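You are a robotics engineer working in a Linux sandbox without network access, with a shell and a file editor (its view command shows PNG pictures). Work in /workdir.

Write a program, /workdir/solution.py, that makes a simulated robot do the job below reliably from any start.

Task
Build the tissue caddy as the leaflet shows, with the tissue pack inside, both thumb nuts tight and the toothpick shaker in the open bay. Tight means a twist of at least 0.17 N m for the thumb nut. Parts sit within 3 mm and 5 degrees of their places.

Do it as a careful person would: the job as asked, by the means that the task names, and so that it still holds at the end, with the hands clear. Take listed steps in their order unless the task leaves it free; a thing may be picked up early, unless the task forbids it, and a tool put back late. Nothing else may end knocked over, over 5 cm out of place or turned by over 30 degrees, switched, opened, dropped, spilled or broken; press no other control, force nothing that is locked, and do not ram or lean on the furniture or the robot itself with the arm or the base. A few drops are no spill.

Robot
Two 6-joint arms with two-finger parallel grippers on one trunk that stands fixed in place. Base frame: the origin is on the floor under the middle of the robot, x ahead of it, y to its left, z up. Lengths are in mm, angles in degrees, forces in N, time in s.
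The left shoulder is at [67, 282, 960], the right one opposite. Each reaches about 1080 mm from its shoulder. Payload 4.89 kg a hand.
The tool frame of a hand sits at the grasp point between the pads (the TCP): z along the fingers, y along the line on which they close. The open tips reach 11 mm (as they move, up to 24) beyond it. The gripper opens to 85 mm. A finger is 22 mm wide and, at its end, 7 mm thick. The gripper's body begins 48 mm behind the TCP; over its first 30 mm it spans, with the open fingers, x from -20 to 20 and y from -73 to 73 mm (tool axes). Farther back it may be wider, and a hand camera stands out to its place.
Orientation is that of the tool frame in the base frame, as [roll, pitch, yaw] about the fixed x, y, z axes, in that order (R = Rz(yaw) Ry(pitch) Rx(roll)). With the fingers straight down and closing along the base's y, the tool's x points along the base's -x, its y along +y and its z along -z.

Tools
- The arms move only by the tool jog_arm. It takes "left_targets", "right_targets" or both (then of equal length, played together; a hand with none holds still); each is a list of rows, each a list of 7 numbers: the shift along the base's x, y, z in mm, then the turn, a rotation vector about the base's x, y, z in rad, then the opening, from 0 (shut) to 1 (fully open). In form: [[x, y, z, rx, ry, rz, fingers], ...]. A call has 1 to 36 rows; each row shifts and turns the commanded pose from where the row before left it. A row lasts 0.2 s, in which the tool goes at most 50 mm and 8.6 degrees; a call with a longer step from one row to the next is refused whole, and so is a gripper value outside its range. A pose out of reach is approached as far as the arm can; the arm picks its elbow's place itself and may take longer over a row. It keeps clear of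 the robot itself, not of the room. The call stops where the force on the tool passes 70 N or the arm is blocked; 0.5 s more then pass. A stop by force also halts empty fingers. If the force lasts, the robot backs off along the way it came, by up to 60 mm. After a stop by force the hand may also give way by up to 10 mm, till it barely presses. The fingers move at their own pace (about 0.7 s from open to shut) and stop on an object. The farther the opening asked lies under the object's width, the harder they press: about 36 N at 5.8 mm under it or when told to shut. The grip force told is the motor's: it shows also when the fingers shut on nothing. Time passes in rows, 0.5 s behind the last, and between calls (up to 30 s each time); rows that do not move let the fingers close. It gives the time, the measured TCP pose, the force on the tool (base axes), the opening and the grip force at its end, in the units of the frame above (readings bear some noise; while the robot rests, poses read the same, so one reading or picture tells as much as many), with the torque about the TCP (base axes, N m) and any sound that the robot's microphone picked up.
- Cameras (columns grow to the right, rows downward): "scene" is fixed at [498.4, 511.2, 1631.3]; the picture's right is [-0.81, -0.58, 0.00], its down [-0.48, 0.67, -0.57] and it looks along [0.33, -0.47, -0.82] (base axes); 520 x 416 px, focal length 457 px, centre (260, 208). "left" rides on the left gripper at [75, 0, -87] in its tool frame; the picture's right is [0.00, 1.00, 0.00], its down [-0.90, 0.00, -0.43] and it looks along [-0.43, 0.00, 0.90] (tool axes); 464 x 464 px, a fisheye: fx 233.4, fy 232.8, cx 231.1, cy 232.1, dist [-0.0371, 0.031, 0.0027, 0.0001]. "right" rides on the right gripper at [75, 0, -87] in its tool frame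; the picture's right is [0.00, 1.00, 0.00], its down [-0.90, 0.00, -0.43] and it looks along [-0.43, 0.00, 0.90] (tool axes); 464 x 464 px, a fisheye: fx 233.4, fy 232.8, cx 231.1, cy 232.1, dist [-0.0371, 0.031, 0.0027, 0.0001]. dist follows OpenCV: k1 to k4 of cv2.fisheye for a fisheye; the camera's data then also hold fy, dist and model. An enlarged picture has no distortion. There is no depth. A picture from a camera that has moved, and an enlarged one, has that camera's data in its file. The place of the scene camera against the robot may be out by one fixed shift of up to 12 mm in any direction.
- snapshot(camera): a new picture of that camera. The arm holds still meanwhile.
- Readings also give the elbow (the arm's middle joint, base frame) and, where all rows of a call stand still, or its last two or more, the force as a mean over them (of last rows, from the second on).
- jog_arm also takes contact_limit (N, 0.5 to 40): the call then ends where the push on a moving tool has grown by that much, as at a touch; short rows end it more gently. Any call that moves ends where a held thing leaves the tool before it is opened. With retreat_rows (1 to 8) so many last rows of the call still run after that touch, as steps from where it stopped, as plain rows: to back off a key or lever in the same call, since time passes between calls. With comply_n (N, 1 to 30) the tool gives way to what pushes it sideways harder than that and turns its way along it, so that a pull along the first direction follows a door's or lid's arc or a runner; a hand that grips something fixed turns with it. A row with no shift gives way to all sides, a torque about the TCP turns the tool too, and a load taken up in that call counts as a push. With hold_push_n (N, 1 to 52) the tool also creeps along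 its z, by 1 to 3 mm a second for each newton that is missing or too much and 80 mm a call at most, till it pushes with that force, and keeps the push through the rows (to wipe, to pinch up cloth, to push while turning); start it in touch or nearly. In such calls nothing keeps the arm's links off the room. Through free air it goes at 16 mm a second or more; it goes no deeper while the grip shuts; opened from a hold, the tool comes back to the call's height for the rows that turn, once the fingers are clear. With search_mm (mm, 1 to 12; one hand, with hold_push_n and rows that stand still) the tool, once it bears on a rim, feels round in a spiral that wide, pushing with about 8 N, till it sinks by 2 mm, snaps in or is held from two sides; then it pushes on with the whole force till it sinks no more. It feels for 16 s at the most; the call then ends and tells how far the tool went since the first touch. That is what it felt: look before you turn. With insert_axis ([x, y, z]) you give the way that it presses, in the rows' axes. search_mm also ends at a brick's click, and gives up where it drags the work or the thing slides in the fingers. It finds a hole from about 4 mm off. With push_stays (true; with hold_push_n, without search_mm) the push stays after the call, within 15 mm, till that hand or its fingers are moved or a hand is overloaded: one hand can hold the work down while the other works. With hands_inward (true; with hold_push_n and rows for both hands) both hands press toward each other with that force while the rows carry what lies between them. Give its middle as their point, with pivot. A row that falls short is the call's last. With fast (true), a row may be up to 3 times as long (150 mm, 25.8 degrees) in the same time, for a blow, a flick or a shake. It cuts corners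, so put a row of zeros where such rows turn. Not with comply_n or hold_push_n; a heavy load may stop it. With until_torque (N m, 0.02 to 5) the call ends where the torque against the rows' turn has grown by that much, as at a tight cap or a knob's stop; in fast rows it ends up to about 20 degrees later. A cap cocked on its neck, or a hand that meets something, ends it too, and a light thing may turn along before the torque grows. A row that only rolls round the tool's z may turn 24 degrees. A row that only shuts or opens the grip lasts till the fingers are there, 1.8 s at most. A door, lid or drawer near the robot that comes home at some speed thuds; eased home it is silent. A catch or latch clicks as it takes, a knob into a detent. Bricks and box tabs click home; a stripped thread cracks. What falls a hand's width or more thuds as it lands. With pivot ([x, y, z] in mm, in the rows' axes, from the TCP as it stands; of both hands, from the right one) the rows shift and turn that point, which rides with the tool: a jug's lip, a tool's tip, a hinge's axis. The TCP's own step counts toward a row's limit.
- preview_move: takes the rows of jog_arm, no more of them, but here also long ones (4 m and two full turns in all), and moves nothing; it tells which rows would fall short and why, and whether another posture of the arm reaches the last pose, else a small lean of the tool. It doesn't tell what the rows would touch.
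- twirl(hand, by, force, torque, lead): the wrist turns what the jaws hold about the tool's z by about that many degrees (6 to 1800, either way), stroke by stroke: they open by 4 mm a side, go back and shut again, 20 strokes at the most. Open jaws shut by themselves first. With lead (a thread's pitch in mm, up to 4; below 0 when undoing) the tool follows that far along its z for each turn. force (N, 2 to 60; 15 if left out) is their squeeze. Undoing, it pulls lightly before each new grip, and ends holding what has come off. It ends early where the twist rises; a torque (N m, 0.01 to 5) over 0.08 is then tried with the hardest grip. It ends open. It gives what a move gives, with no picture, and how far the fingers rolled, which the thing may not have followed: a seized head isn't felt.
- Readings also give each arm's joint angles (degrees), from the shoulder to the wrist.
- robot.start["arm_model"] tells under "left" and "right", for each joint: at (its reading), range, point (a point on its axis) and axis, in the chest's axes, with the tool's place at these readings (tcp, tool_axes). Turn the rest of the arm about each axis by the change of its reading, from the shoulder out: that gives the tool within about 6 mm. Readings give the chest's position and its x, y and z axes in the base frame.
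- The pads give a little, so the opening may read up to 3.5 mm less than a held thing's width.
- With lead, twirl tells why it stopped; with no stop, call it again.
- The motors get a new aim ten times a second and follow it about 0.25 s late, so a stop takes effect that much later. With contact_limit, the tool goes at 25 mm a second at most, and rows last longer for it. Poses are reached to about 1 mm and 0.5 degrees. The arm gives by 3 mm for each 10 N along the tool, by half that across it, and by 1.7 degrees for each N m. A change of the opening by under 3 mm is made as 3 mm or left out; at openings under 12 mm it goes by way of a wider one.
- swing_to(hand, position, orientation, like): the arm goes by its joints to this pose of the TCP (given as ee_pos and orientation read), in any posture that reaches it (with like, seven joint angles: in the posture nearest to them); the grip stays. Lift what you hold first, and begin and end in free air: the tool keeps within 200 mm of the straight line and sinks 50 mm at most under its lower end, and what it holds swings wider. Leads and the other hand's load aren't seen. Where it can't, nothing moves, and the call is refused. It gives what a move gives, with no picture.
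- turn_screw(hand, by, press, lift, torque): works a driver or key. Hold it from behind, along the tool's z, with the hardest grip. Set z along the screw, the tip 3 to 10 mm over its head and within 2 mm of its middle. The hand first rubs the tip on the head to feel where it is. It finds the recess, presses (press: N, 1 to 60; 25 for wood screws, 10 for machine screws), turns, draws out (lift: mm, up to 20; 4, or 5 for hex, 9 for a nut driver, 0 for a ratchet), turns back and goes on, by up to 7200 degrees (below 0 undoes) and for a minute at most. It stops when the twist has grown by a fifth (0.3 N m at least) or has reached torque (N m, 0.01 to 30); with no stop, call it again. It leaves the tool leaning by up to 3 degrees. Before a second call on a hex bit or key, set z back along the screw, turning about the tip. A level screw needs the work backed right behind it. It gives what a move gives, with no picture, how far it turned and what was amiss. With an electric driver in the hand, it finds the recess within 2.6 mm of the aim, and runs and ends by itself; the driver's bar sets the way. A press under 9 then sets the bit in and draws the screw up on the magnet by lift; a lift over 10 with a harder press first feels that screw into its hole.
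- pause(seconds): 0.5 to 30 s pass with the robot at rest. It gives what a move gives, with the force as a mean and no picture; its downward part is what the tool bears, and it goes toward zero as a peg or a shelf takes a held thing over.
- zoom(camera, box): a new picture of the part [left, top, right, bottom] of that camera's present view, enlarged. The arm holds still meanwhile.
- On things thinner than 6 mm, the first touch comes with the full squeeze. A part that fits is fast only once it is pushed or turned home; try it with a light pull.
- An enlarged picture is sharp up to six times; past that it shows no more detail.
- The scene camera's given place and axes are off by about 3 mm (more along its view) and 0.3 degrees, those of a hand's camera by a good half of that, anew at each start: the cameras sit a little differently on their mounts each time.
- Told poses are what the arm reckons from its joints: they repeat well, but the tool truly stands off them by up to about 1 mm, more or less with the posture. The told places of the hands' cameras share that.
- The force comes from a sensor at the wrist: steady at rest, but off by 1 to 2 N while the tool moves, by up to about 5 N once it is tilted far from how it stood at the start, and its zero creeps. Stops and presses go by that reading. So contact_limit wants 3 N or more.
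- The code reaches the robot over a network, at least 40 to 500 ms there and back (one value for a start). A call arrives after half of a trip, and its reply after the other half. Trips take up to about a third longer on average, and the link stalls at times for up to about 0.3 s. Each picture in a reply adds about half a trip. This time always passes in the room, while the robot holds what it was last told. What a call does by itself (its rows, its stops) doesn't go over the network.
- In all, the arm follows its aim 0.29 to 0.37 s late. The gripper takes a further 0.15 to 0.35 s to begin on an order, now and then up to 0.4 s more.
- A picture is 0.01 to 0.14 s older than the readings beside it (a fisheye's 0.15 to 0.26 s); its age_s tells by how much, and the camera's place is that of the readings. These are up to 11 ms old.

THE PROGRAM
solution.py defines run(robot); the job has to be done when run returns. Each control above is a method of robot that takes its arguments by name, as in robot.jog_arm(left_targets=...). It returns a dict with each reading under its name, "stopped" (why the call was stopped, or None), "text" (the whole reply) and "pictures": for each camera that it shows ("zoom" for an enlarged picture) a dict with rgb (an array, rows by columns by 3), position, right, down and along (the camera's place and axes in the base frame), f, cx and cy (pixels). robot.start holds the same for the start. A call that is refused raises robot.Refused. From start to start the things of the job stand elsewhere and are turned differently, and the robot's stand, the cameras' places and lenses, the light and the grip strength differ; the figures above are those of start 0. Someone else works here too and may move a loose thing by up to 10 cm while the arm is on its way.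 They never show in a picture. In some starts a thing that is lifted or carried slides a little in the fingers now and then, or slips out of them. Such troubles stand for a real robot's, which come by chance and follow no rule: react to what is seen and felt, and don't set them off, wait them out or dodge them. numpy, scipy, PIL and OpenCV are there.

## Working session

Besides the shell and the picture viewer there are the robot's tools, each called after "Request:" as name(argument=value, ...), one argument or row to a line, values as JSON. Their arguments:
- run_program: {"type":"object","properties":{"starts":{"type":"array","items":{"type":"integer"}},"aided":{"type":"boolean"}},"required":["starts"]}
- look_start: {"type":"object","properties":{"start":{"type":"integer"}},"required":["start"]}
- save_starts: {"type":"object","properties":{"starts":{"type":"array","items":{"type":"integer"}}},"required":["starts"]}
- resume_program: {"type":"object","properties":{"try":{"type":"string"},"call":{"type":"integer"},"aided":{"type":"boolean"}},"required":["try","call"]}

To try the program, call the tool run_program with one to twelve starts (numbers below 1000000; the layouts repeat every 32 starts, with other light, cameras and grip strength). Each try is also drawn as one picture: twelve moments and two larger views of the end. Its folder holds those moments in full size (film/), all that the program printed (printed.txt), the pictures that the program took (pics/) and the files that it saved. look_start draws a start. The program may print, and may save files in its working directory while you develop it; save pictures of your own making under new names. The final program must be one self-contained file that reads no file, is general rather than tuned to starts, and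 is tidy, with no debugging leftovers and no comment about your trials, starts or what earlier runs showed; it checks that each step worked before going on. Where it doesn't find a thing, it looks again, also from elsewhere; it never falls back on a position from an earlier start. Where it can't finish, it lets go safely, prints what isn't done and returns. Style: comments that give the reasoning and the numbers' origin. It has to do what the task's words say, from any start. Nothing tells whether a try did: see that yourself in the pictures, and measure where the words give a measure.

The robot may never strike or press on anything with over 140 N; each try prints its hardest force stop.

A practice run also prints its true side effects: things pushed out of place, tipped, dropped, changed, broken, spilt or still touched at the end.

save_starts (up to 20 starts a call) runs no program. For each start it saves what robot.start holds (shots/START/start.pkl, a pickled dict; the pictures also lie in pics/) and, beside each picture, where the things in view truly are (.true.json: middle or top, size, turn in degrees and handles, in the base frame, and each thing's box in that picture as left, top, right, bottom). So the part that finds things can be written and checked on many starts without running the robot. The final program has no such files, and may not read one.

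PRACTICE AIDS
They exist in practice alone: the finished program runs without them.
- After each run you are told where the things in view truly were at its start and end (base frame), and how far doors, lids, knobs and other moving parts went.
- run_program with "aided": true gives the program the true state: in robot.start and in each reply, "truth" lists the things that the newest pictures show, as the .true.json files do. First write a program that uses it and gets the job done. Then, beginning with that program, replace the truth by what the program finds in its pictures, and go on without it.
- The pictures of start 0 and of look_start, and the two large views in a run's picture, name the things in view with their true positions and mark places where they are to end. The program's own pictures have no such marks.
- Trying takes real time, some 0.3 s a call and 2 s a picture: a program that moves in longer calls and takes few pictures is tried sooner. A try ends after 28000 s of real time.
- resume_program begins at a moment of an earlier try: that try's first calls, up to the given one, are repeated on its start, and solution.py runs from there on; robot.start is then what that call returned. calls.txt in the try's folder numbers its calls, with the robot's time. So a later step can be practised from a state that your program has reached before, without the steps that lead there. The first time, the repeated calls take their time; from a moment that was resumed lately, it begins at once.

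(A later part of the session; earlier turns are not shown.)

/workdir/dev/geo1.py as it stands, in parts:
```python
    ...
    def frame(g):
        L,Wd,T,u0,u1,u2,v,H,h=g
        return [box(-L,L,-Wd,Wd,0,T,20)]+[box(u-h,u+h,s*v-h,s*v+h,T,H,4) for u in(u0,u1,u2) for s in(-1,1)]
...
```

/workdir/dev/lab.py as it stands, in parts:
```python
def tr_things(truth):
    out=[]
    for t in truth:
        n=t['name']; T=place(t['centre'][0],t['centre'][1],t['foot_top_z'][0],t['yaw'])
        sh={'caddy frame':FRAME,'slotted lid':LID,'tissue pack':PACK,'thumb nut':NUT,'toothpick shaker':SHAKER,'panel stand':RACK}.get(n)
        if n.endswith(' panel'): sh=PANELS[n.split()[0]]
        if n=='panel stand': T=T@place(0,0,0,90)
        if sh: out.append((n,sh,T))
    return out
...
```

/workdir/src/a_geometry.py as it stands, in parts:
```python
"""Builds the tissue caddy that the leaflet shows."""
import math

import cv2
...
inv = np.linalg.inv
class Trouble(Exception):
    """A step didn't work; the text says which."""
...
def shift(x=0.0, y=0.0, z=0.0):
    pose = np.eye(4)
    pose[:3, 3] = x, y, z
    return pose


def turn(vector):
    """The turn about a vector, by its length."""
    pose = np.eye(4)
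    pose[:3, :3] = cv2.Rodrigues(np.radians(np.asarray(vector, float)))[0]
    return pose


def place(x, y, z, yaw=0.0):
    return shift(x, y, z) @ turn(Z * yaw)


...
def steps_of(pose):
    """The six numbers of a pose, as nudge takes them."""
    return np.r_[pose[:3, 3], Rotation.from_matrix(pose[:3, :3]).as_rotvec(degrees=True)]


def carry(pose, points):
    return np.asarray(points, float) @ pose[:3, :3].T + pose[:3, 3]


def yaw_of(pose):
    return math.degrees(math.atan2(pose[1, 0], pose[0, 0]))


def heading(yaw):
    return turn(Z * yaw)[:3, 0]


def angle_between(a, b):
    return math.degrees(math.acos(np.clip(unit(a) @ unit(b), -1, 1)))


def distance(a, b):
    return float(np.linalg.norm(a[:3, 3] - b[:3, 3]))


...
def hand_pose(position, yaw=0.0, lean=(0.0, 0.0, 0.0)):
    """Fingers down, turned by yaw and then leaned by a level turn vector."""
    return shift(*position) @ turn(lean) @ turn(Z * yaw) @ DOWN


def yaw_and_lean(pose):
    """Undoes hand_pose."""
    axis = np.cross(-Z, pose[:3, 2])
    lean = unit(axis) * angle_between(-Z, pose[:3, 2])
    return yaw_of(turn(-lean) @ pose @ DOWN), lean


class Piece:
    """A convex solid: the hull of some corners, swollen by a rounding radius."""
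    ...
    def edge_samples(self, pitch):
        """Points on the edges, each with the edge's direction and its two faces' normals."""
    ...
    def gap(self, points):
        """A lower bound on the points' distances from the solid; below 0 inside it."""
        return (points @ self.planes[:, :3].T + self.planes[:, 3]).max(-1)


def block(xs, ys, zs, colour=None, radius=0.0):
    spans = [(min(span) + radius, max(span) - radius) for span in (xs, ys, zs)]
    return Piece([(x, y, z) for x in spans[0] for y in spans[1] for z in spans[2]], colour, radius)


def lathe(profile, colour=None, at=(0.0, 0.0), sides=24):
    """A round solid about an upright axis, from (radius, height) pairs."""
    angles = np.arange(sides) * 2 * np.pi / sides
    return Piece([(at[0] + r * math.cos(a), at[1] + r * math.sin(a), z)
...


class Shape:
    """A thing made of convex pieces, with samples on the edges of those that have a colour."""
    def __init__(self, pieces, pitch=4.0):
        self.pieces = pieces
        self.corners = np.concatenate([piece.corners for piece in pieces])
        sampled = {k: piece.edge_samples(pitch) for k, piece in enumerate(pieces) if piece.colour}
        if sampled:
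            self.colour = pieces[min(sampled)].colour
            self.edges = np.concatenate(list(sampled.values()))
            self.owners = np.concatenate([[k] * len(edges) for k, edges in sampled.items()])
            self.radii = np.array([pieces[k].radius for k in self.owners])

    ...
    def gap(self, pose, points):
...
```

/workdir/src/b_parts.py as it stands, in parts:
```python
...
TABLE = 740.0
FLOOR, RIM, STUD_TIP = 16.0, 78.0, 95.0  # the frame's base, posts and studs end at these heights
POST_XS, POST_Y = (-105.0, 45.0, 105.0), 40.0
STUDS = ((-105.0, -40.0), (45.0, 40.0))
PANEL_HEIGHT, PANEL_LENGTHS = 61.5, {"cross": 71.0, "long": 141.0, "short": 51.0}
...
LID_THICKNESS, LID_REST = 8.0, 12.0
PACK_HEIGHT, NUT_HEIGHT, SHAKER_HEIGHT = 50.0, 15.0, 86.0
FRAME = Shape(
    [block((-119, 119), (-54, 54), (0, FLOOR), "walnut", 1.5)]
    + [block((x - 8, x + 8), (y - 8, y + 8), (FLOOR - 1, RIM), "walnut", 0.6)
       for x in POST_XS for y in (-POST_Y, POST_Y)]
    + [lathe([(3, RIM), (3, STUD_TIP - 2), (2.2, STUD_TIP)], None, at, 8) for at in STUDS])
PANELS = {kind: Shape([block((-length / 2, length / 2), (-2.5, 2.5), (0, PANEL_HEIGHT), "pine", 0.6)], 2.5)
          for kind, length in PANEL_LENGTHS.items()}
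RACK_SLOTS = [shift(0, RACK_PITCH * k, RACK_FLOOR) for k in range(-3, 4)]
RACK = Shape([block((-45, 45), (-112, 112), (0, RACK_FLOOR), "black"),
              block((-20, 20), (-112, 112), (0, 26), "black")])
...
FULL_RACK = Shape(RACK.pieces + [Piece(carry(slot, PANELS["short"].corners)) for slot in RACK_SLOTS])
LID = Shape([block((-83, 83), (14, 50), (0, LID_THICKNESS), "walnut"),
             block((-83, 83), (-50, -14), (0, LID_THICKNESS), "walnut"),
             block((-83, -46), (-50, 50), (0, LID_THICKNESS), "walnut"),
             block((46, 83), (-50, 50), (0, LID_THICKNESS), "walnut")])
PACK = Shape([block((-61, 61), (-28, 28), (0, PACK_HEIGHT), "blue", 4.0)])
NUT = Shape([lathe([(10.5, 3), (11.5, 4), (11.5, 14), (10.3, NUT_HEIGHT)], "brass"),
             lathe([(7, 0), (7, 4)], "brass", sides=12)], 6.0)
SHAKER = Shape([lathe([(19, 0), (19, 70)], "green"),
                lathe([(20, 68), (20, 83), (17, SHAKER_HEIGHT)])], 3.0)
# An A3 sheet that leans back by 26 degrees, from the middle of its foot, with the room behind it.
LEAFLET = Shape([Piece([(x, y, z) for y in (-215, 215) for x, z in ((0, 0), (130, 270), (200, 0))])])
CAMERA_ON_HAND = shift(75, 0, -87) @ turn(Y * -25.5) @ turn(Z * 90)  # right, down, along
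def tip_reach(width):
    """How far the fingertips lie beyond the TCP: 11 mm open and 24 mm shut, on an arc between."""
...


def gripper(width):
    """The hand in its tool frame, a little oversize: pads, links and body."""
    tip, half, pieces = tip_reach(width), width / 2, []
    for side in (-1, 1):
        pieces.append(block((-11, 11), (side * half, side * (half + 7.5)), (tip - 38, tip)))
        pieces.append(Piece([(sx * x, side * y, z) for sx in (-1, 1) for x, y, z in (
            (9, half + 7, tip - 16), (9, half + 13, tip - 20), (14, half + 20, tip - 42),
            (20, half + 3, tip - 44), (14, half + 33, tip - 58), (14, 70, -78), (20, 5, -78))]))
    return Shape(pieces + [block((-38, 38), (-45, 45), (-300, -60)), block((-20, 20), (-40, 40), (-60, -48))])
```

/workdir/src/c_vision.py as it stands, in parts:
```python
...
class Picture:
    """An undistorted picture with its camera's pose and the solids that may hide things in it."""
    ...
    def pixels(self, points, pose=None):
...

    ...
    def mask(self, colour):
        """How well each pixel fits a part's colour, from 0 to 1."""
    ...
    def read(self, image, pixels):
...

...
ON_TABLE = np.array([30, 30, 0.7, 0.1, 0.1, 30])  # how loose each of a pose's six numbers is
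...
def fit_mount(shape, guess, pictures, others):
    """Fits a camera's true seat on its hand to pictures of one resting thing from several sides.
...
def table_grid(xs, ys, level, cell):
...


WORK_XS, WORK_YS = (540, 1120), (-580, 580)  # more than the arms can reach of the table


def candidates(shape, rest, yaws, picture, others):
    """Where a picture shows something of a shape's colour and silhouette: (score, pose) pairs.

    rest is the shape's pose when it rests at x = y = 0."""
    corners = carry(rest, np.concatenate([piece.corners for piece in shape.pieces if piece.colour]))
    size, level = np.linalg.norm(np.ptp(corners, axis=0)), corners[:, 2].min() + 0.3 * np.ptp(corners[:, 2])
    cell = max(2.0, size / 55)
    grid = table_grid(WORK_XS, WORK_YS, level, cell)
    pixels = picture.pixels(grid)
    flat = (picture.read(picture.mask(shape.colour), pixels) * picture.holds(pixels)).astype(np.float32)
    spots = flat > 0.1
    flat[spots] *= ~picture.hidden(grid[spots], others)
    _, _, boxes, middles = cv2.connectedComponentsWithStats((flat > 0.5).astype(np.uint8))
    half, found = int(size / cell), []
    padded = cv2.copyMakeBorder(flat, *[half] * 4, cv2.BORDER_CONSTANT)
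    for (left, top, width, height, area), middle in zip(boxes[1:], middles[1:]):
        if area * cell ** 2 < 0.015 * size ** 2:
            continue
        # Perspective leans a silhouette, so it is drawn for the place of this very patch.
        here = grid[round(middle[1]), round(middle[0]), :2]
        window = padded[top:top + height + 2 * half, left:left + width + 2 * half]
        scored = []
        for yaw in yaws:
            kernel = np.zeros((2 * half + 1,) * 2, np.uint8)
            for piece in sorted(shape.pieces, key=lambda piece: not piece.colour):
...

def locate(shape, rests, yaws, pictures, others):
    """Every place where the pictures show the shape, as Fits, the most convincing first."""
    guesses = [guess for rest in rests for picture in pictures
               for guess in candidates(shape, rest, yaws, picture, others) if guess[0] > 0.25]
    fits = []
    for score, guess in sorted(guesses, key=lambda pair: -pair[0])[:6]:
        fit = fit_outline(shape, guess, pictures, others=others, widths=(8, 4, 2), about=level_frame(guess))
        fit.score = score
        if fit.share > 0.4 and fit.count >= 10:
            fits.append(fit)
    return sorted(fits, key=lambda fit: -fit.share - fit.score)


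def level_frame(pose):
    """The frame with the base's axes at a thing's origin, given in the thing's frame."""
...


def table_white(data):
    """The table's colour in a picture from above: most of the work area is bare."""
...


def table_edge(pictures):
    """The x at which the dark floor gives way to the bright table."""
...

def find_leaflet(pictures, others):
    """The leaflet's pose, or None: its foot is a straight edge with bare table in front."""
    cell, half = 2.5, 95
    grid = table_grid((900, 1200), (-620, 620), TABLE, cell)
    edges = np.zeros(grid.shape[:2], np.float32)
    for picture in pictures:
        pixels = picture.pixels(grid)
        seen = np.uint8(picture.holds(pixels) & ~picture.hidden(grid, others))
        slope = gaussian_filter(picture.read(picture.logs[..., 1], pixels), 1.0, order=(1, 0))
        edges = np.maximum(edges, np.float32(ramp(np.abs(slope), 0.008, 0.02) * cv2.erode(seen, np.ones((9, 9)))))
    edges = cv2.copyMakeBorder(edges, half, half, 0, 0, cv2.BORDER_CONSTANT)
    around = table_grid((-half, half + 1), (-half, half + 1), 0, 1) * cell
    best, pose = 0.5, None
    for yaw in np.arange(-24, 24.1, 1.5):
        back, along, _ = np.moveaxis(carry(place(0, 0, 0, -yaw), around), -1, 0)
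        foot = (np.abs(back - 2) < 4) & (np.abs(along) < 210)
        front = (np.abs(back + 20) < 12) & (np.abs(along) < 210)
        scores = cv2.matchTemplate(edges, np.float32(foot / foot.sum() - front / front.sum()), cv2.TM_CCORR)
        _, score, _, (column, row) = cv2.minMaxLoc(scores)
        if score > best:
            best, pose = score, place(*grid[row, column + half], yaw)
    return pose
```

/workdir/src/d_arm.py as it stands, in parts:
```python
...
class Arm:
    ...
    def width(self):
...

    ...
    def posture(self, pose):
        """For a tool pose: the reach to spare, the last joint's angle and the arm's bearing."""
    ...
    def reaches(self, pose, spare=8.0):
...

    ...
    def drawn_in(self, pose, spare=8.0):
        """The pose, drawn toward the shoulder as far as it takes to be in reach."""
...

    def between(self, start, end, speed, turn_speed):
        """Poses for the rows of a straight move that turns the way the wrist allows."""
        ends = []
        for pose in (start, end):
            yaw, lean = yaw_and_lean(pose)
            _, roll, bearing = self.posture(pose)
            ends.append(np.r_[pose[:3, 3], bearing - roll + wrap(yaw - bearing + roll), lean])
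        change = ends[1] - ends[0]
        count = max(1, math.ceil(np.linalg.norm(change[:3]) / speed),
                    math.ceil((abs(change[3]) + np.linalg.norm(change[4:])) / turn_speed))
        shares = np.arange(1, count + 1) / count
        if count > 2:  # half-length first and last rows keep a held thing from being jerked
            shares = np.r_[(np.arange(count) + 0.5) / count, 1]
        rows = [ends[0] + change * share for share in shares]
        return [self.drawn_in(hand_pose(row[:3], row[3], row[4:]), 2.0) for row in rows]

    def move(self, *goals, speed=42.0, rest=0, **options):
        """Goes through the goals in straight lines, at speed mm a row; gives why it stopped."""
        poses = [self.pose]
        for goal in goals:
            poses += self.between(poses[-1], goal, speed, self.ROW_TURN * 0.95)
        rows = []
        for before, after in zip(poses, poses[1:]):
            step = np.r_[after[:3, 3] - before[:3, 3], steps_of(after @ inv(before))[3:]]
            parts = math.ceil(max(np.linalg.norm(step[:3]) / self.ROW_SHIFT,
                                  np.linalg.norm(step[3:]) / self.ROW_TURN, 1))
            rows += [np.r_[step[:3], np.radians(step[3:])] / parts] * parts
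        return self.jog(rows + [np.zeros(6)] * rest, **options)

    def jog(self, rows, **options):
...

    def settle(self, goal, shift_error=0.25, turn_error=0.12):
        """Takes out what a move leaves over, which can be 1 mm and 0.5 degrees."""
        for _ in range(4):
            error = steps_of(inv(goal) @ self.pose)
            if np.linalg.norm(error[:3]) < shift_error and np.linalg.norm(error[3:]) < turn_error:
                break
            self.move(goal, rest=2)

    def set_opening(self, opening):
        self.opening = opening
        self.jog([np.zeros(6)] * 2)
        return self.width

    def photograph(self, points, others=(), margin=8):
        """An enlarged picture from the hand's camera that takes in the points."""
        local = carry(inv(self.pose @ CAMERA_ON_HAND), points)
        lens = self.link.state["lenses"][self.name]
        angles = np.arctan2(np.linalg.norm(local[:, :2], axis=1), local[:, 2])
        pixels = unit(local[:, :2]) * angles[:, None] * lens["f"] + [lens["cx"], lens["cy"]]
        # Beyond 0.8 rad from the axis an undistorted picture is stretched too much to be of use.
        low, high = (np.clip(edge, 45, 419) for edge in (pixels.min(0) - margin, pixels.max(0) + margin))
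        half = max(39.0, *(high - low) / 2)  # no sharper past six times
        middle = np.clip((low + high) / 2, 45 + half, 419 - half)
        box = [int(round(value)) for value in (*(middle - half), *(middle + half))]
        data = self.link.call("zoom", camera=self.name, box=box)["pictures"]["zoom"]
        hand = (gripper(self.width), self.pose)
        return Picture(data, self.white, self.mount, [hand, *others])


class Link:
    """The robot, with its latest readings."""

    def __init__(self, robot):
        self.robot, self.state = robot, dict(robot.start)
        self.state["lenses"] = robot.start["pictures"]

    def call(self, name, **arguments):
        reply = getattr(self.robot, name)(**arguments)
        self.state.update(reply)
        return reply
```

View /workdir/tmp/a.png

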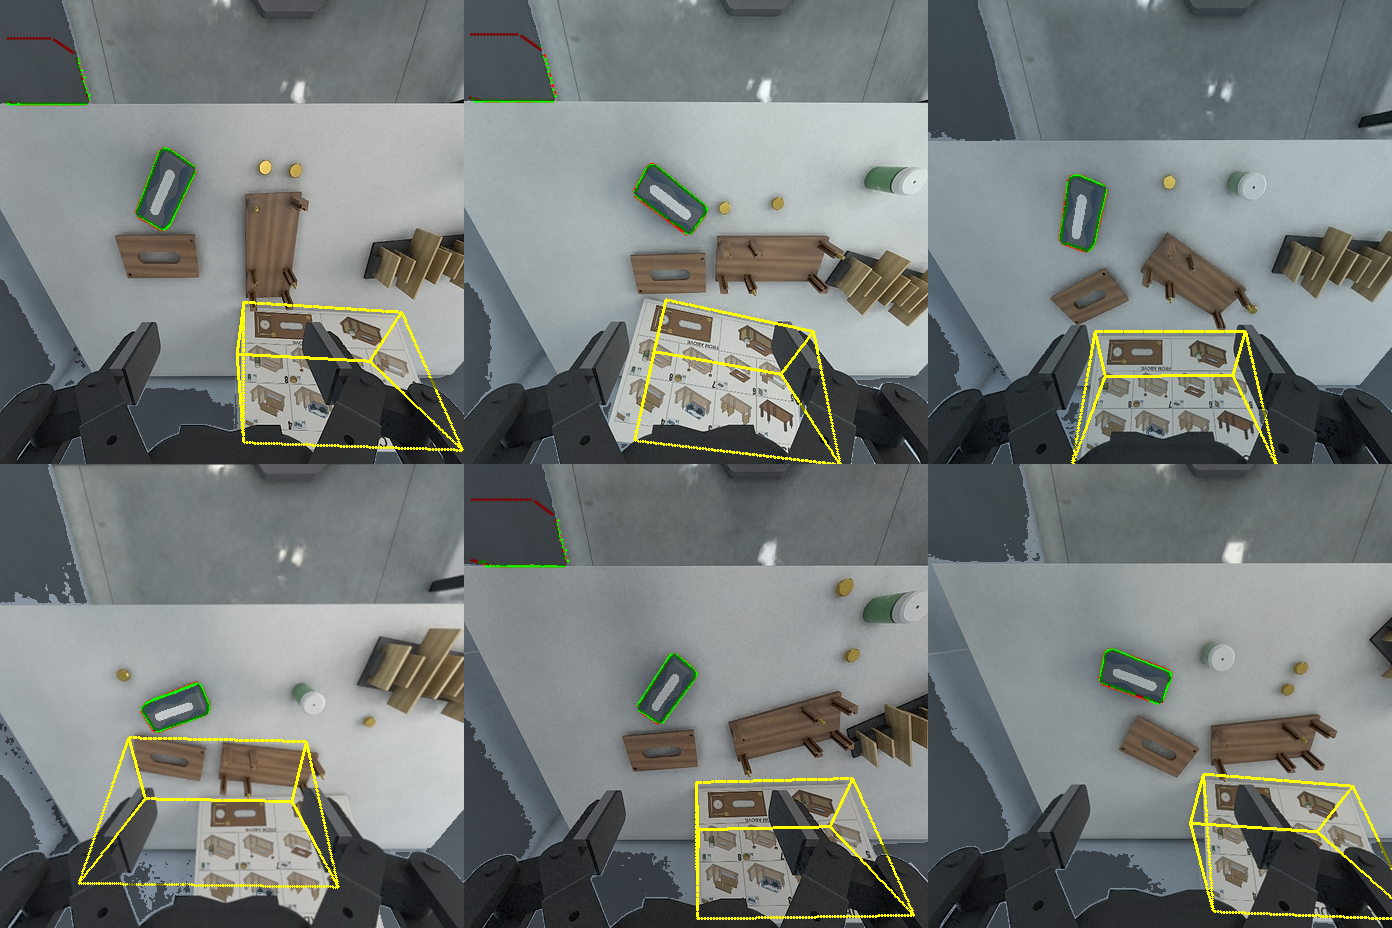

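```bash
cd /workdir; python3 - <<'E'
s=open('src/a_geometry.py').read()
s=s.replace('''        self.corners = np.concatenate([piece.corners for piece in pieces])
''','''        self.corners = np.concatenate([piece.corners for piece in pieces])
        self.skin = np.concatenate([self.corners] + [piece.edge_samples(9)[:, 0] for piece in pieces])
        self.middle = (self.corners.min(0) + self.corners.max(0)) / 2
        self.size = np.linalg.norm(np.ptp(self.corners, axis=0))
''')
s=s.rstrip()+'''


def clearance(shape, pose, others, enough=30.0):
    """The least gap between a shape and the others, given as (shape, pose); enough at the most."""
    points, least = carry(pose, shape.skin), enough
    low, high = points.min(0) - enough, points.max(0) + enough
    for other, at in others:
        theirs = carry(at, other.skin)
        if (theirs.max(0) > low).all() and (theirs.min(0) < high).all():
            least = min(least, other.gap(at, points).min(), shape.gap(pose, theirs).min())
    return least


'''
s=s.replace('import math\n','import functools\nimport math\n')
open('src/a_geometry.py','w').write(s)

s=open('src/b_parts.py').read()
a=s.index('def gripper(width)')
s=s[:a]+'''def gripper(width, camera=True):
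    """The hand in its tool frame, a little oversize."""
    return gripper_shape(round(width), camera)


@functools.cache
def gripper_shape(width, camera):
    tip, half = tip_reach(width), width / 2
    pieces = [block((-38, 38), (-45, 45), (-300, -60)), block((-20, 20), (-40, 40), (-60, -48))]
    for side in (-1, 1):  # a pad, and the links behind it
        pieces.append(block((-11, 11), (side * half, side * (half + 7.5)), (tip - 38, tip)))
        pieces.append(Piece([(sx * x, side * y, z) for sx in (-1, 1) for x, y, z in (
            (9, half + 7, tip - 16), (9, half + 13, tip - 20), (14, half + 20, tip - 42),
            (20, half + 3, tip - 44), (14, half + 33, tip - 58), (14, 70, -78), (20, 5, -78))]))
    return Shape(pieces + [block((38, 100), (-24, 24), (-135, -78))] * camera)


'''
s=s.replace('''# An A3 sheet''','''LID_STAND = Shape([block((-65, 65), (-29, 29), (0, LID_REST))])
STUD = Shape([lathe([(3, 0), (3, 7), (2.2, 9)], "brass", sides=16)], 1.5)  # the part above the lid
# An A3 sheet''')
open('src/b_parts.py','w').write(s)

s=open('src/c_vision.py').read()
s=s.replace('''WORK_XS, WORK_YS = (540, 1120), (-580, 580)  # more than the arms can reach of the table


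def candidates(shape, rest, yaws, picture, others):''','''def candidates(shape, rest, yaws, picture, others, area):''')
s=s.replace("rest is the shape's pose when it rests at x = y = 0.","rest is the shape's pose when it rests at x = y = 0; area gives the spans of x and y to search.")
s=s.replace("table_grid(WORK_XS, WORK_YS, level, cell)","table_grid(*area, level, cell)")
s=s.replace("for (left, top, width, height, area), middle","for (left, top, width, height, cells), middle").replace("if area * cell","if cells * cell")
s=s.replace("def locate(shape, rests, yaws, pictures, others):","def locate(shape, rests, yaws, pictures, others, area):").replace("candidates(shape, rest, yaws, picture, others) if","candidates(shape, rest, yaws, picture, others, area) if")
s=s.replace("def find_leaflet(pictures, others):","def find_leaflet(pictures, others, nearest):").replace("table_grid((900, 1200), (-620, 620)","table_grid((nearest, 1200), (-620, 620)")
open('src/c_vision.py','w').write(s)

s=open('src/d_arm.py').read()
s=s.replace('''        poses = [self.pose]
        for goal in goals:
            poses += self.between(poses[-1], goal, speed, self.ROW_TURN * 0.95)
''','''        poses = [self.pose]
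        for k, goal in enumerate(goals):
            poses += poses[-1:] * (k > 0)  # the arm lags, and would cut the corner without a halt
            poses += self.between(poses[-1], goal, speed, self.ROW_TURN * 0.95)
''')
a=s.index('    def settle'); b=s.index('    def set_opening')
s=s[:a]+'''    def settle(self, goal, limits, tip):
        """Brings a point of the tool to where the goal has it, closer than a plain move does.

        The arm takes no step under 1 mm or 0.5 degrees along any of the tool's axes, so a small
        error can't be corrected directly. A short trip out and back leaves a new small error on
        that axis alone, and such trips are made till all six are within their limits."""
        trips = np.zeros(6)
        for _ in range(16):
            error = steps_of(shift(*-tip) @ inv(goal) @ self.pose @ shift(*tip))
            wrong = np.abs(error) > limits
            if not wrong.any():
                return
            trips += wrong
            out = wrong * np.array([4.0, 4.0, -4.0, 2.5, 2.5, 2.5])
            back = -out - wrong * error / np.maximum(trips, 1) ** 0.7  # averages the scatter out
            axes = self.pose[:3, :3]
            rows = [np.r_[axes @ step[:3], axes @ np.radians(step[3:])] for step in (out, 0 * out, back)]
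            self.expect(self.jog(rows + [np.zeros(6)]))

    def expect(self, stopped):
        if stopped:
            raise Trouble(f"the {self.name} arm was stopped: {stopped}")

    def solid(self):
        return gripper(self.width), self.pose

'''+s[b:]
s=s.replace("hand = (gripper(self.width), self.pose)","hand = (gripper(self.width, camera=False), self.pose)")
s=s.replace('''        return Picture(data, self.white''','''        if self.white is None:
            self.white = table_white(data)
        return Picture(data, self.white''')
s=s.replace('''

class Link:''','''

def view_pose(target, azimuth, elevation, span):
    """The tool pose that puts the camera span mm from a target, on the given side and steepness.

    The target lies 15 degrees off the tool's z, where the fingers don't hide it."""
    eye = target + span * (math.cos(math.radians(elevation)) * heading(azimuth)
                           + math.sin(math.radians(elevation)) * Z)
    pose = hand_pose((0, 0, 0), azimuth + 180, heading(azimuth + 90) * (75 - elevation))
    return shift(*(eye - carry(pose, CAMERA_ON_HAND[:3, 3]))) @ pose


class Link:''')
open('src/d_arm.py','w').write(s)
E
cat > src/e_bench.py <<'E'
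# --------------------------------------------------------------------------------------------
# The things on the table, and keeping track of them
# --------------------------------------------------------------------------------------------

class Thing:
    """A thing and where it is: on the table, or fixed to a carrier (a hand or another thing)."""

    def __init__(self, name, shape, yaws=(0,), rest=0.0, grips=(), width=0.0, opening=0.0, squeeze=0.0):
        self.name, self.shape, self.yaws, self.rest = name, shape, yaws, rest
        self.grips, self.width, self.opening, self.squeeze = grips, width, opening, squeeze
        self.carrier, self.local = None, None

    @property
    def pose(self):
        return self.local if self.carrier is None else self.carrier.pose @ self.local

    def put_at(self, pose, carrier=None):
        self.carrier, self.local = carrier, pose if carrier is None else inv(carrier.pose) @ pose

    def points(self):
        return carry(self.pose, self.shape.corners)


HALF_TURN, FULL_TURN = range(0, 180, 6), range(0, 360, 6)


def both_ways(point, yaw=0):
    """Grips as (where the fingertips end, yaw), with the camera on either side."""
    return [(point, yaw), (point, yaw + 180)]


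def all_ways(height):
    return [((0, 0, height), yaw) for yaw in range(0, 360, 15)]


def new_panel(kind):
    # Neighbours in the rack stand 27 mm apart, which leaves room for jaws opened to 19 mm.
    panel = Thing(f"{kind} panel", PANELS[kind], HALF_TURN, 0, both_ways((0, 0, PANEL_HEIGHT - 20)), 5, 19, 0)
    panel.kind = kind
    return panel


class Bench:
    """The two arms and what they know of the table."""

    def __init__(self, robot):
        self.link = Link(robot)
        self.arms = [Arm(self.link, "left"), Arm(self.link, "right")]
        posts = [((x, y, RIM - 26), yaw) for x in POST_XS for y in (-POST_Y, POST_Y) for yaw in range(0, 360, 90)]
        self.frame = Thing("frame", FRAME, FULL_TURN, 0, posts, 16, 36, 0)
        self.rack = Thing("rack", FULL_RACK, range(-90, 90, 6))
        # The lid is wider than the jaws open: one finger goes into its slot.
        strips = both_ways((0, 32, -3)) + both_ways((0, -32, -3))
        self.lid = Thing("lid", LID, HALF_TURN, LID_REST, strips, 36, 52, 0)
        self.pack = Thing("tissue pack", PACK, HALF_TURN, 0, both_ways((0, 0, 22)), 56, 74, 50)
        self.shaker = Thing("shaker", SHAKER, (0,), 0, all_ways(SHAKER_HEIGHT - 14), 40, 56, 36)
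        self.nuts = [Thing("thumb nut", NUT, (0,), 0, all_ways(3.5), 23, 38, 0) for _ in STUDS]
        self.leaflet, self.stand = Thing("leaflet", LEAFLET), Thing("lid's stand", LID_STAND)
        self.panels, self.edge = [], None

    def things(self):
        return [self.frame, self.rack, self.lid, self.pack, self.shaker, *self.nuts,
                *self.panels, self.leaflet, self.stand]

    def solids(self, *skipped):
        return [(thing.shape, thing.pose) for thing in self.things()
                if thing.local is not None and thing not in skipped]

    def other(self, arm):
        return self.arms[arm is self.arms[0]]

    def load(self, arm):
        return next((thing for thing in self.things() if thing.carrier is arm), None)

    def photograph(self, arm, points, margin=8):
        return arm.photograph(points, [self.other(arm).solid()], margin)

    def travel(self, arm, goal, rest=1):
        """Goes to a pose by way of a height at which hand and load clear every thing."""
        start, load = arm.pose, self.load(arm)
        below = gripper(arm.width).corners
        if load:
            below = np.r_[below, carry(load.local, load.shape.corners)]
        hang = max(-(below @ pose[2, :3]).min() for pose in (start, goal))
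        height = TABLE + FLOOR + SHAKER_HEIGHT + 12 + hang  # nothing is taller than the shaker in its bay
        vias = [shift(z=height - pose[2, 3]) @ pose for pose in (start, goal) if pose[2, 3] < height - 1]
        arm.expect(arm.move(*vias, goal, rest=rest))

    def park(self, arm):
        """Out of the other arm's way, short of the table."""
        goal = hand_pose((540, arm.side * 340, 1000))
        if distance(arm.pose, goal) > 5:
            self.travel(arm, goal, rest=0)

    def overview(self, round):
        """A picture of the table from each hand; later rounds look from other places."""
        x, y, lean = ((755, 210, 7), (690, 110, 18), (800, 330, 5), (800, 110, 0))[round % 4]
        pictures = []
        for arm in self.arms:
            self.park(self.other(arm))
            arm.opening = 85
            self.travel(arm, arm.drawn_in(hand_pose((x, arm.side * y, 1110), 0, -Y * lean)))
            pictures.append(self.photograph(arm, [(x, arm.side * y, TABLE) for x in (570, 1060) for y in (-90, 510)]))
        return pictures

    def search(self, thing, pictures, area=None):
        """Looks for a thing in pictures, away from where the others are known to be."""
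        others = self.solids(thing, *[t for t in self.things() if t.carrier is thing], self.stand)
        area = area or ((self.edge + 4, 1120), (-570, 570))
        for fit in locate(thing.shape, [shift(z=TABLE + thing.rest)], thing.yaws, pictures, others, area):
            if clearance(thing.shape, fit.pose, others) > -6:
                thing.put_at(fit.pose)
                return True
        return False

    def survey(self):
        """Finds the table's edge and every thing on it."""
        for round in range(4):
            pictures = self.overview(round)
            self.edge = self.edge or table_edge(pictures)
            for thing in (self.frame, self.lid, self.rack, self.leaflet, self.pack, self.shaker, *self.nuts):
                if thing.local is not None:
                    continue
                if thing is not self.leaflet:
                    self.search(thing, pictures)
                elif self.frame.local is not None:
                    thing.put_at(find_leaflet(pictures, self.solids(), self.frame.pose[0, 3] + 60))
            if self.lid.local is not None:
                self.stand.put_at(self.lid.pose @ shift(z=-LID_REST))
            missing = [thing.name for thing in self.things() if thing.local is None and thing is not self.leaflet]
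            if not missing:
                return
        raise Trouble("not found: " + ", ".join(missing))

    def read_rack(self):
        """Tells the panels in the rack apart by how far their pine reaches from the middle."""
        arm = max(self.arms, key=lambda arm: arm.side * self.rack.pose[1, 3])
        self.park(self.other(arm))
        for attempt in range(3):
            middle, pictures = carry(self.rack.pose, (0, 0, 40)), []
            for side in (-1, 1):
                target = middle + side * (55 - 20 * attempt) * self.rack.pose[:3, 1]
                azimuth = 180 + (yaw_of(self.rack.pose) + 90) % 180 - 90
                self.travel(arm, arm.drawn_in(view_pose(target, azimuth, 72, 270)))
                pictures.append(self.photograph(arm, carry(self.rack.pose, FULL_RACK.corners * [1.7, 1, 1])))
            fit = fit_outline(FULL_RACK, self.rack.pose, pictures)
            if fit.share < 0.35:
                self.search(self.rack, pictures)
                continue
            self.rack.put_at(fit.pose)

            def pine(slot, xs):  # pine in every view of a point means that a panel fills it
                points = carry(fit.pose @ slot, [(s * x, 0, z) for s in (-1, 1) for x in xs for z in (35, 45, 55)])
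                return np.mean(np.min([p.read(p.mask("pine"), p.pixels(points)) for p in pictures], axis=0))

            # The kit has two long, three cross and two short panels.
            slots = sorted(RACK_SLOTS, key=lambda slot: pine(slot, (45, 55, 65)))
            slots = sorted(slots[:5], key=lambda slot: pine(slot, (29, 31, 33))) + slots[5:]
            self.panels = [new_panel(kind) for kind in ["short"] * 2 + ["cross"] * 3 + ["long"] * 2]
            for panel, slot in zip(self.panels, slots):
                panel.put_at(fit.pose @ slot, self.rack)
            self.rack.shape = RACK
            return
        raise Trouble("the panels in the rack can't be made out")

    def calibrate(self, arm):
        """Finds the camera's true seat on the hand from three views of the frame."""
        self.park(self.other(arm))
        for _ in range(3):
            middle, pictures = carry(self.frame.pose, (0, 0, 30)), []
            bearing = arm.posture(hand_pose(middle))[2]
            for side in (-90, 0, 90):
                self.travel(arm, arm.drawn_in(view_pose(middle, bearing + 180 + side, 70, 230)), rest=2)
                pictures.append(self.photograph(arm, self.frame.points()))
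            mount, fit = fit_mount(FRAME, self.frame.pose, pictures, self.solids(self.frame))
            if fit.share > 0.7:
                arm.mount = mount
                self.frame.put_at(fit.pose)
                return
            self.find_again(self.frame, arm)
        raise Trouble("the frame can't be measured")

    def find_again(self, thing, arm):
        """Looks for a thing that isn't where it was: nearby first, then all over the table."""
        x, y = thing.pose[:2, 3]
        reach = 130 + thing.shape.size / 2
        picture = self.photograph(arm, [(x + i, y + j, TABLE) for i in (-reach, reach) for j in (-reach, reach)])
        if self.search(thing, [picture]):
            return
        for round in range(4):
            if self.search(thing, self.overview(round)):
                return
        raise Trouble(f"the {thing.name} is lost")

    def look_at(self, thing, arm, loose=ON_TABLE):
        """Fits a thing to a close picture; gives False if it isn't there."""
        picture = self.photograph(arm, thing.points(), margin=14)
        guess = thing.pose
        fit = fit_outline(thing.shape, guess, [picture], loose, self.solids(thing), (24, 12, 5, 2), level_frame(guess))
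        if fit.share < 0.45 or fit.count < 10:
            return False
        thing.put_at(fit.pose, thing.carrier)
        return True


E
cat > src/f_handling.py <<'E'
# --------------------------------------------------------------------------------------------
# Picking things up, setting them down and sliding the frame
# --------------------------------------------------------------------------------------------

LEANS = (0, -10, 10, -20, 20, -30, 30, -38, 38)


def grasp_pose(point, yaw, lean, width):
    """The tool's pose on a thing, leaned about the closing line with the pads no lower for it."""
    tips = hand_pose(np.add(point, Z * 11 * abs(math.sin(math.radians(lean)))), yaw)
    return tips @ turn(Y * lean) @ shift(z=-tip_reach(width))


def over_table(shape, pose):
    return carry(pose, shape.corners)[:, 2].min() - TABLE


class Handler(Bench):

    def room_for_hand(self, arm, thing, pose, opening):
        """The hand's gap to everything but the thing, with the table counted as far enough at 2 mm."""
        hand = gripper(opening)
        if over_table(hand, pose) < 1.5 or over_table(hand, pose @ shift(z=-15)) < 10:
            return -1.0
        return clearance(hand, pose, self.solids(thing))

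    def choose_grasp(self, thing, goals, leans=LEANS, released=None):
        """The best (arm, grasp, goal) that works where the thing is and at one of its goals, or None.

        A goal is a list of the poses that the thing passes through."""
        options = []
        for arm in self.arms:
            for point, yaw in thing.grips:
                for lean in leans:
                    grasp = grasp_pose(point, yaw, lean, thing.width)
                    here = thing.pose @ grasp
                    if not (arm.reaches(here, 12) and arm.reaches(shift(z=70) @ here)):
                        continue
                    for goal in goals:
                        poses = [pose @ grasp for pose in goal]
                        if all(arm.reaches(shift(z=70) @ pose) for pose in poses):
                            rolls = [arm.posture(pose)[1] for pose in [here] + poses]
                            if np.abs(np.diff(rolls[1:])).max(initial=0) < 90:
                                cost = abs(lean) + np.abs(rolls).max() / 15 - arm.side * here[1, 3] / 25
                                options.append((cost, arm, grasp, goal))
        best, least = None, np.inf
        for cost, arm, grasp, goal in sorted(options, key=lambda option: option[0]):
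            if cost >= least:
                break
            room = self.room_for_hand(arm, thing, thing.pose @ grasp, thing.opening)
            if thing is self.frame:  # the hand must clear the other posts, too
                room = min(room, 4 + clearance(gripper(thing.opening), grasp, [(FRAME, np.eye(4))]))
            if room > 1 and released:
                room = min(room, self.room_for_hand(arm, thing, goal[-1] @ grasp, released))
            cost += 3 * max(0, 10 - room)
            if room > 1 and cost < least:
                best, least = (arm, grasp, goal), cost
        return best

    def holds(self, arm, thing):
        # The pads give, so the opening may read up to 3.5 mm under the thing's width.
        return max(thing.width - 4.5, thing.squeeze + 0.5, 1.5) < arm.width < thing.width + 2.5

    def grip(self, thing, choose):
        """Closes a hand on a thing where choose() says; gives (arm, goal), or None without a grasp."""
        for _ in range(6):
            choice = choose()
            if not choice:
                return None
            arm, grasp, goal = choice
            self.park(self.other(arm))
            before, arm.opening = thing.pose, thing.opening
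            self.travel(arm, before @ grasp @ shift(z=-100))
            if not self.look_at(thing, arm):
                self.find_again(thing, arm)
                continue
            if len(thing.yaws) == 1:  # a round thing has no turn of its own
                thing.put_at(shift(*(thing.pose - before)[:3, 3]) @ before)
            if distance(before, thing.pose) > 10 or angle_between(before[:3, 0], thing.pose[:3, 0]) > 6:
                continue
            pose = thing.pose @ grasp
            arm.expect(arm.move(pose @ shift(z=-45), rest=1))
            if not arm.move(pose, speed=5, contact_limit=5):
                arm.set_opening(thing.squeeze)
                if self.holds(arm, thing):
                    thing.put_at(thing.pose, arm)
                    return arm, goal
            arm.set_opening(thing.opening)
            arm.move(arm.pose @ shift(z=-100))
        raise Trouble(f"the {thing.name} can't be gripped")

    def release(self, arm, thing, opening, carrier=None):
        thing.put_at(thing.pose, carrier)
        arm.set_opening(opening)
        arm.expect(arm.move(shift(z=30) @ arm.pose, speed=15))

    def lower(self, arm, depth, limit=4):
        """Goes straight down till something is touched; gives how far the tool went."""
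        height, count = arm.pose[2, 3], math.ceil(depth / 4)
        arm.jog([np.r_[0, 0, -depth / count, 0, 0, 0]] * count, contact_limit=limit)
        return height - arm.pose[2, 3]

    def free_spots(self, thing, keep_clear=()):
        """Places on the table where a thing has room around it and both hands can't miss it."""
        others = np.concatenate([carry(pose, shape.skin)[:, :2] for shape, pose in self.solids(thing) + list(keep_clear)])
        radius, spots = np.linalg.norm(thing.shape.corners[:, :2], axis=1).max(), []
        for spot in table_grid((self.edge + radius + 25, 860), (-480, 481), TABLE, 20).reshape(-1, 3):
            room = np.linalg.norm(others - spot[:2], axis=1).min() - radius
            inside = any(shape.gap(pose, spot + Z * 14) < 0 for shape, pose in self.solids(thing) + list(keep_clear))
            if room > 25 and not inside and max(arm.posture(hand_pose(spot + Z * 100))[0] for arm in self.arms) > 40:
                spots.append((np.linalg.norm(spot[:2] - thing.pose[:2, 3]) + 8 * max(0, 60 - room), spot))
        return [spot for _, spot in sorted(spots, key=lambda pair: pair[0])]

    def set_aside(self, thing, keep_clear=()):
        """Moves a thing to a free, handy place on the table."""
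        def choose():
            for spot in self.free_spots(thing, keep_clear)[:60:3]:
                goals = [[shift(*spot) @ turn(Z * yaw) @ shift(*-thing.pose[:3, 3]) @ thing.pose] for yaw in (0, -30, 30)]
                choice = self.choose_grasp(thing, goals, released=thing.opening)
                if choice:
                    return choice
            return None

        held = self.grip(thing, choose)
        if not held:
            raise Trouble(f"there is no way to move the {thing.name}")
        arm, (goal,) = held
        self.travel(arm, shift(z=12) @ goal @ inv(thing.local))
        self.lower(arm, 14)
        self.release(arm, thing, thing.opening)
        thing.put_at(shift(z=TABLE - thing.pose[2, 3]) @ thing.pose)

    def workable(self, pose, spare):
        """Whether a frame there stands on the table with all its posts in both hands' reach."""
        corners = carry(pose, [(x, y, 165) for x in (-105, 105) for y in (-POST_Y, POST_Y)])
        return (carry(pose, FRAME.pieces[0].corners)[:, 0].min() > self.edge + spare
                and all(arm.posture(hand_pose(corner))[0] > spare for arm in self.arms for corner in corners))

    def slides(self):
        """Ways to slide the frame to a workable place, best first: (poses, things in the way)."""
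        start, found = self.frame.pose, []
        loose = [self.pack, self.shaker, *self.nuts]
        outlines = {thing: carry(thing.pose, thing.shape.skin)[:, :2] for thing in self.things()
                    if thing is not self.frame and thing.local is not None}
        outlines[self.leaflet] = carry(self.leaflet.pose, [(0, y, 0) for y in range(-215, 216, 10)])[:, :2] \
            if self.leaflet.local is not None else np.full((1, 2), 1e4)
        points, firsts = np.concatenate(list(outlines.values())), np.cumsum([0] + [len(o) for o in outlines.values()])

        def gaps(pose):
            local = np.abs((points - pose[:2, 3]) @ pose[:2, :2]) - (119, 54)
            return np.minimum.reduceat(np.linalg.norm(np.maximum(local, 0), axis=1), firsts[:-1])

        needed = np.minimum(14, gaps(start) - 1.5)
        for x, y, _ in table_grid((self.edge + 65, 780), (-90, 91), 0, 15).reshape(-1, 3):
            for swing in range(-90, 91, 10):
                if not self.workable(place(x, y, TABLE, yaw_of(start) + swing), 12):
                    continue
                # It turns late on its way, when it has left its neighbours behind.
                poses = [place(*(start[:2, 3] + share * ((x, y) - start[:2, 3])), TABLE, yaw_of(start) + swing * share ** 2)
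                         for share in np.linspace(0.1, 1, 10)]
                room = np.array([gaps(pose) for pose in poses])
                blocking = [thing for thing, gap, need in zip(outlines, room.min(0), needed) if gap <= max(need, 0)]
                if all(thing in loose for thing in blocking):
                    tight = sum(max(0, 35 - gap) for thing, gap in zip(outlines, room[-1]) if thing not in blocking)
                    found.append((60 * len(blocking) + abs(swing) / 2 + tight + distance(start, poses[-1]) / 10,
                                  poses, blocking))
        return [option[1:] for option in sorted(found, key=lambda option: option[0])]

    def bring_frame(self):
        """Slides the frame by a post to where both hands reach every joint from straight above.

        Lifted by a post it would swing down in the pads, so it stays on the table."""
        def choose():
            for poses, blocking in self.slides()[:5]:
                choice = not blocking and self.choose_grasp(self.frame, [poses], released=self.frame.opening)
                if choice:
                    return choice
            return None

        for _ in range(10):
            if self.workable(self.frame.pose, 3):
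                return
            slides = self.slides()
            if not slides:
                break
            poses, blocking = slides[0]
            if blocking:
                self.set_aside(blocking[0], [(FRAME, pose) for pose in poses])
                continue
            held = self.grip(self.frame, choose)
            if held:
                arm, poses = held
                arm.glide([pose @ inv(self.frame.local) for pose in poses])
                self.release(arm, self.frame, self.frame.opening)
                self.travel(arm, arm.drawn_in(view_pose(self.frame.pose[:3, 3], 180 - arm.side * 30, 70, 290)))
                if not self.look_at(self.frame, arm):
                    self.find_again(self.frame, arm)
        raise Trouble("the frame can't be brought within reach")


E
python3 - <<'E'
s=open('/workdir/src/d_arm.py').read()
s=s.replace('''        rows = []
        for before, after in zip(poses, poses[1:]):''','''        return self.follow(poses, rest, **options)

    def glide(self, goals, speed=10.0):
        """Goes slowly through goals that lie along one smooth way."""
        poses = [self.pose]
        for goal in goals:
            poses += self.between(poses[-1], goal, speed, speed / 3, eased=False)
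        return self.follow(poses, 1)

    def follow(self, poses, rest, **options):
        rows = []
        for before, after in zip(poses, poses[1:]):''')
s=s.replace("def between(self, start, end, speed, turn_speed):","def between(self, start, end, speed, turn_speed, eased=True):").replace("if count > 2:  #","if eased and count > 2:  #")
open('/workdir/src/d_arm.py','w').write(s)
E
cat > dev/trace.py <<'E'
import pickle, time, traceback
np.set_printoptions(precision=2, suppress=True, linewidth=190)
PICS=[]; LINK=[None]; TRUTH={}
def sp(T): return "None" if T is None else f"({T[0,3]:.2f},{T[1,3]:.2f},{T[2,3]:.2f}) yaw {yaw_of(T):.2f} tilt {angle_between(T[:3,2],Z):.2f}"
def tnow(): return f"[{LINK[0].n} {LINK[0].state['t']:.0f}s]"
def dump(): pickle.dump(PICS,open('log.pkl','wb'))
def show(a,tag=''):
    L=a.link.state; h=a.name
    print(f"  {tnow()} {tag} {h}",L[h+'_ee_pos'],L[h+'_orientation'],'F',L[h+'_contact_force'],'T',L[h+'_torque'],'w',L[h+'_gripper_width'],L[h+'_gripper_force'])
def note(r): return ' | '.join(l for l in r['text'].split('\n') if l.strip() and not l.startswith(('left_','right_','chest','t:','left joints','right joints')))
_call=Link.call
def call(self,name,**k):
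    LINK[0]=self; self.n=getattr(self,'n',0)+1
    r=_call(self,name,**k)
    if name!='zoom':
        t=note(r)
        if r.get('stopped') or name!='jog_arm' or 'sound' in t.lower() or 'short' in t.lower(): print('   ',tnow(),name,'>>',t[:330])
    return r
Link.call=call
_ph=Arm.photograph
def ph(self,*a,**k):
    p=_ph(self,*a,**k); p.id=len(PICS)
    PICS.append(dict(rgb=p.rgb,f=p.f,centre=p.centre,told=p.told,pose=p.pose,white=self.white,hand=self.pose,w=self.width,arm=self.name,call=self.link.n,truth=self.link.state.get('truth'),
        things=[(t.name,t.pose) for t in JOB[0].things() if t.local is not None] if JOB[0] else []))
    return p
Arm.photograph=ph
JOB=[None]; QUIET=[0]
_fit=fit_outline
def fit_outline(shape,guess,pictures,*a,**k):
    f=_fit(shape,guess,pictures,*a,**k)
    if not QUIET[0]: print(f"      fit {shape.colour}{shape.size:.0f} p{[p.id for p in pictures]} {f.share:.2f} n{f.count} d",steps_of(inv(guess)@f.pose))
    return f
_loc=locate
def locate(shape,rests,yaws,pictures,*a,**k):
    QUIET[0]=1; F=_loc(shape,rests,yaws,pictures,*a,**k); QUIET[0]=0
    print(f"      locate {shape.colour}{shape.size:.0f} p{[p.id for p in pictures]}",[f"{f.pose[0,3]:.0f},{f.pose[1,3]:.0f},{f.pose[2,3]:.0f},{yaw_of(f.pose):.0f} s{f.score:.2f} {f.share:.2f}" for f in F[:3]]); return F
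def wrapm(cls,name,post=None):
    if not hasattr(cls,name): return
    f=getattr(cls,name)
    def g(self,*a,**k):
        d=' '.join(getattr(x,'name','') or (f'{x:.1f}' if isinstance(x,(int,float)) else '') for x in a)
        if LINK[0] and not post: print(tnow(),name,d)
        r=f(self,*a,**k)
        if post: post(self,a,r,d)
        return r
    setattr(cls,name,g)
for n in 'survey read_rack calibrate find_again grip set_aside bring_frame'.split(): wrapm(Handler,n)
wrapm(Handler,'lower',lambda s,a,r,d:show(a[0],f'lower {d} -> {r:.1f}'))
wrapm(Arm,'set_opening',lambda s,a,r,d:show(s,f'opening {d}'))
wrapm(Arm,'glide',lambda s,a,r,d:show(s,'glide'))
wrapm(Handler,'calibrate',lambda s,a,r,d:print('   mount',steps_of(a[0].mount),sp(s.frame.pose)))
wrapm(Handler,'choose_grasp',lambda s,a,r,d:r and print('   grasp',d,r[0].name,(a[0].pose@r[1])[:3,3],yaw_and_lean(a[0].pose@r[1]),'goal',sp(r[2][-1])))
_init=Bench.__init__
def init(self,robot): _init(self,robot); JOB[0]=self; LINK[0]=self.link; self.link.n=0
Bench.__init__=init
_run=run
def run(robot):
    t0=time.process_time()
    try: _run(robot)
    except Exception: traceback.print_exc(file=__import__('sys').stdout)
    print('END',tnow(),len(PICS),'pictures, cpu',round(time.process_time()-t0)); dump()
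E
cat > dev/e5.py <<'E'
def run(robot):
    b=Handler(robot); b.survey()
    for t in b.things(): print(t.name,sp(t.pose))
    b.read_rack(); print([(p.kind,round(p.local[1,3])) for p in sorted(b.panels,key=lambda p:p.local[1,3])])
    b.bring_frame()
    for a in b.arms[::-1]: b.calibrate(a)
E
cat src/[a-f]_*.py dev/e5.py dev/trace.py > solution.py; python3 -c "import solution"
```

```text
(no output)
```

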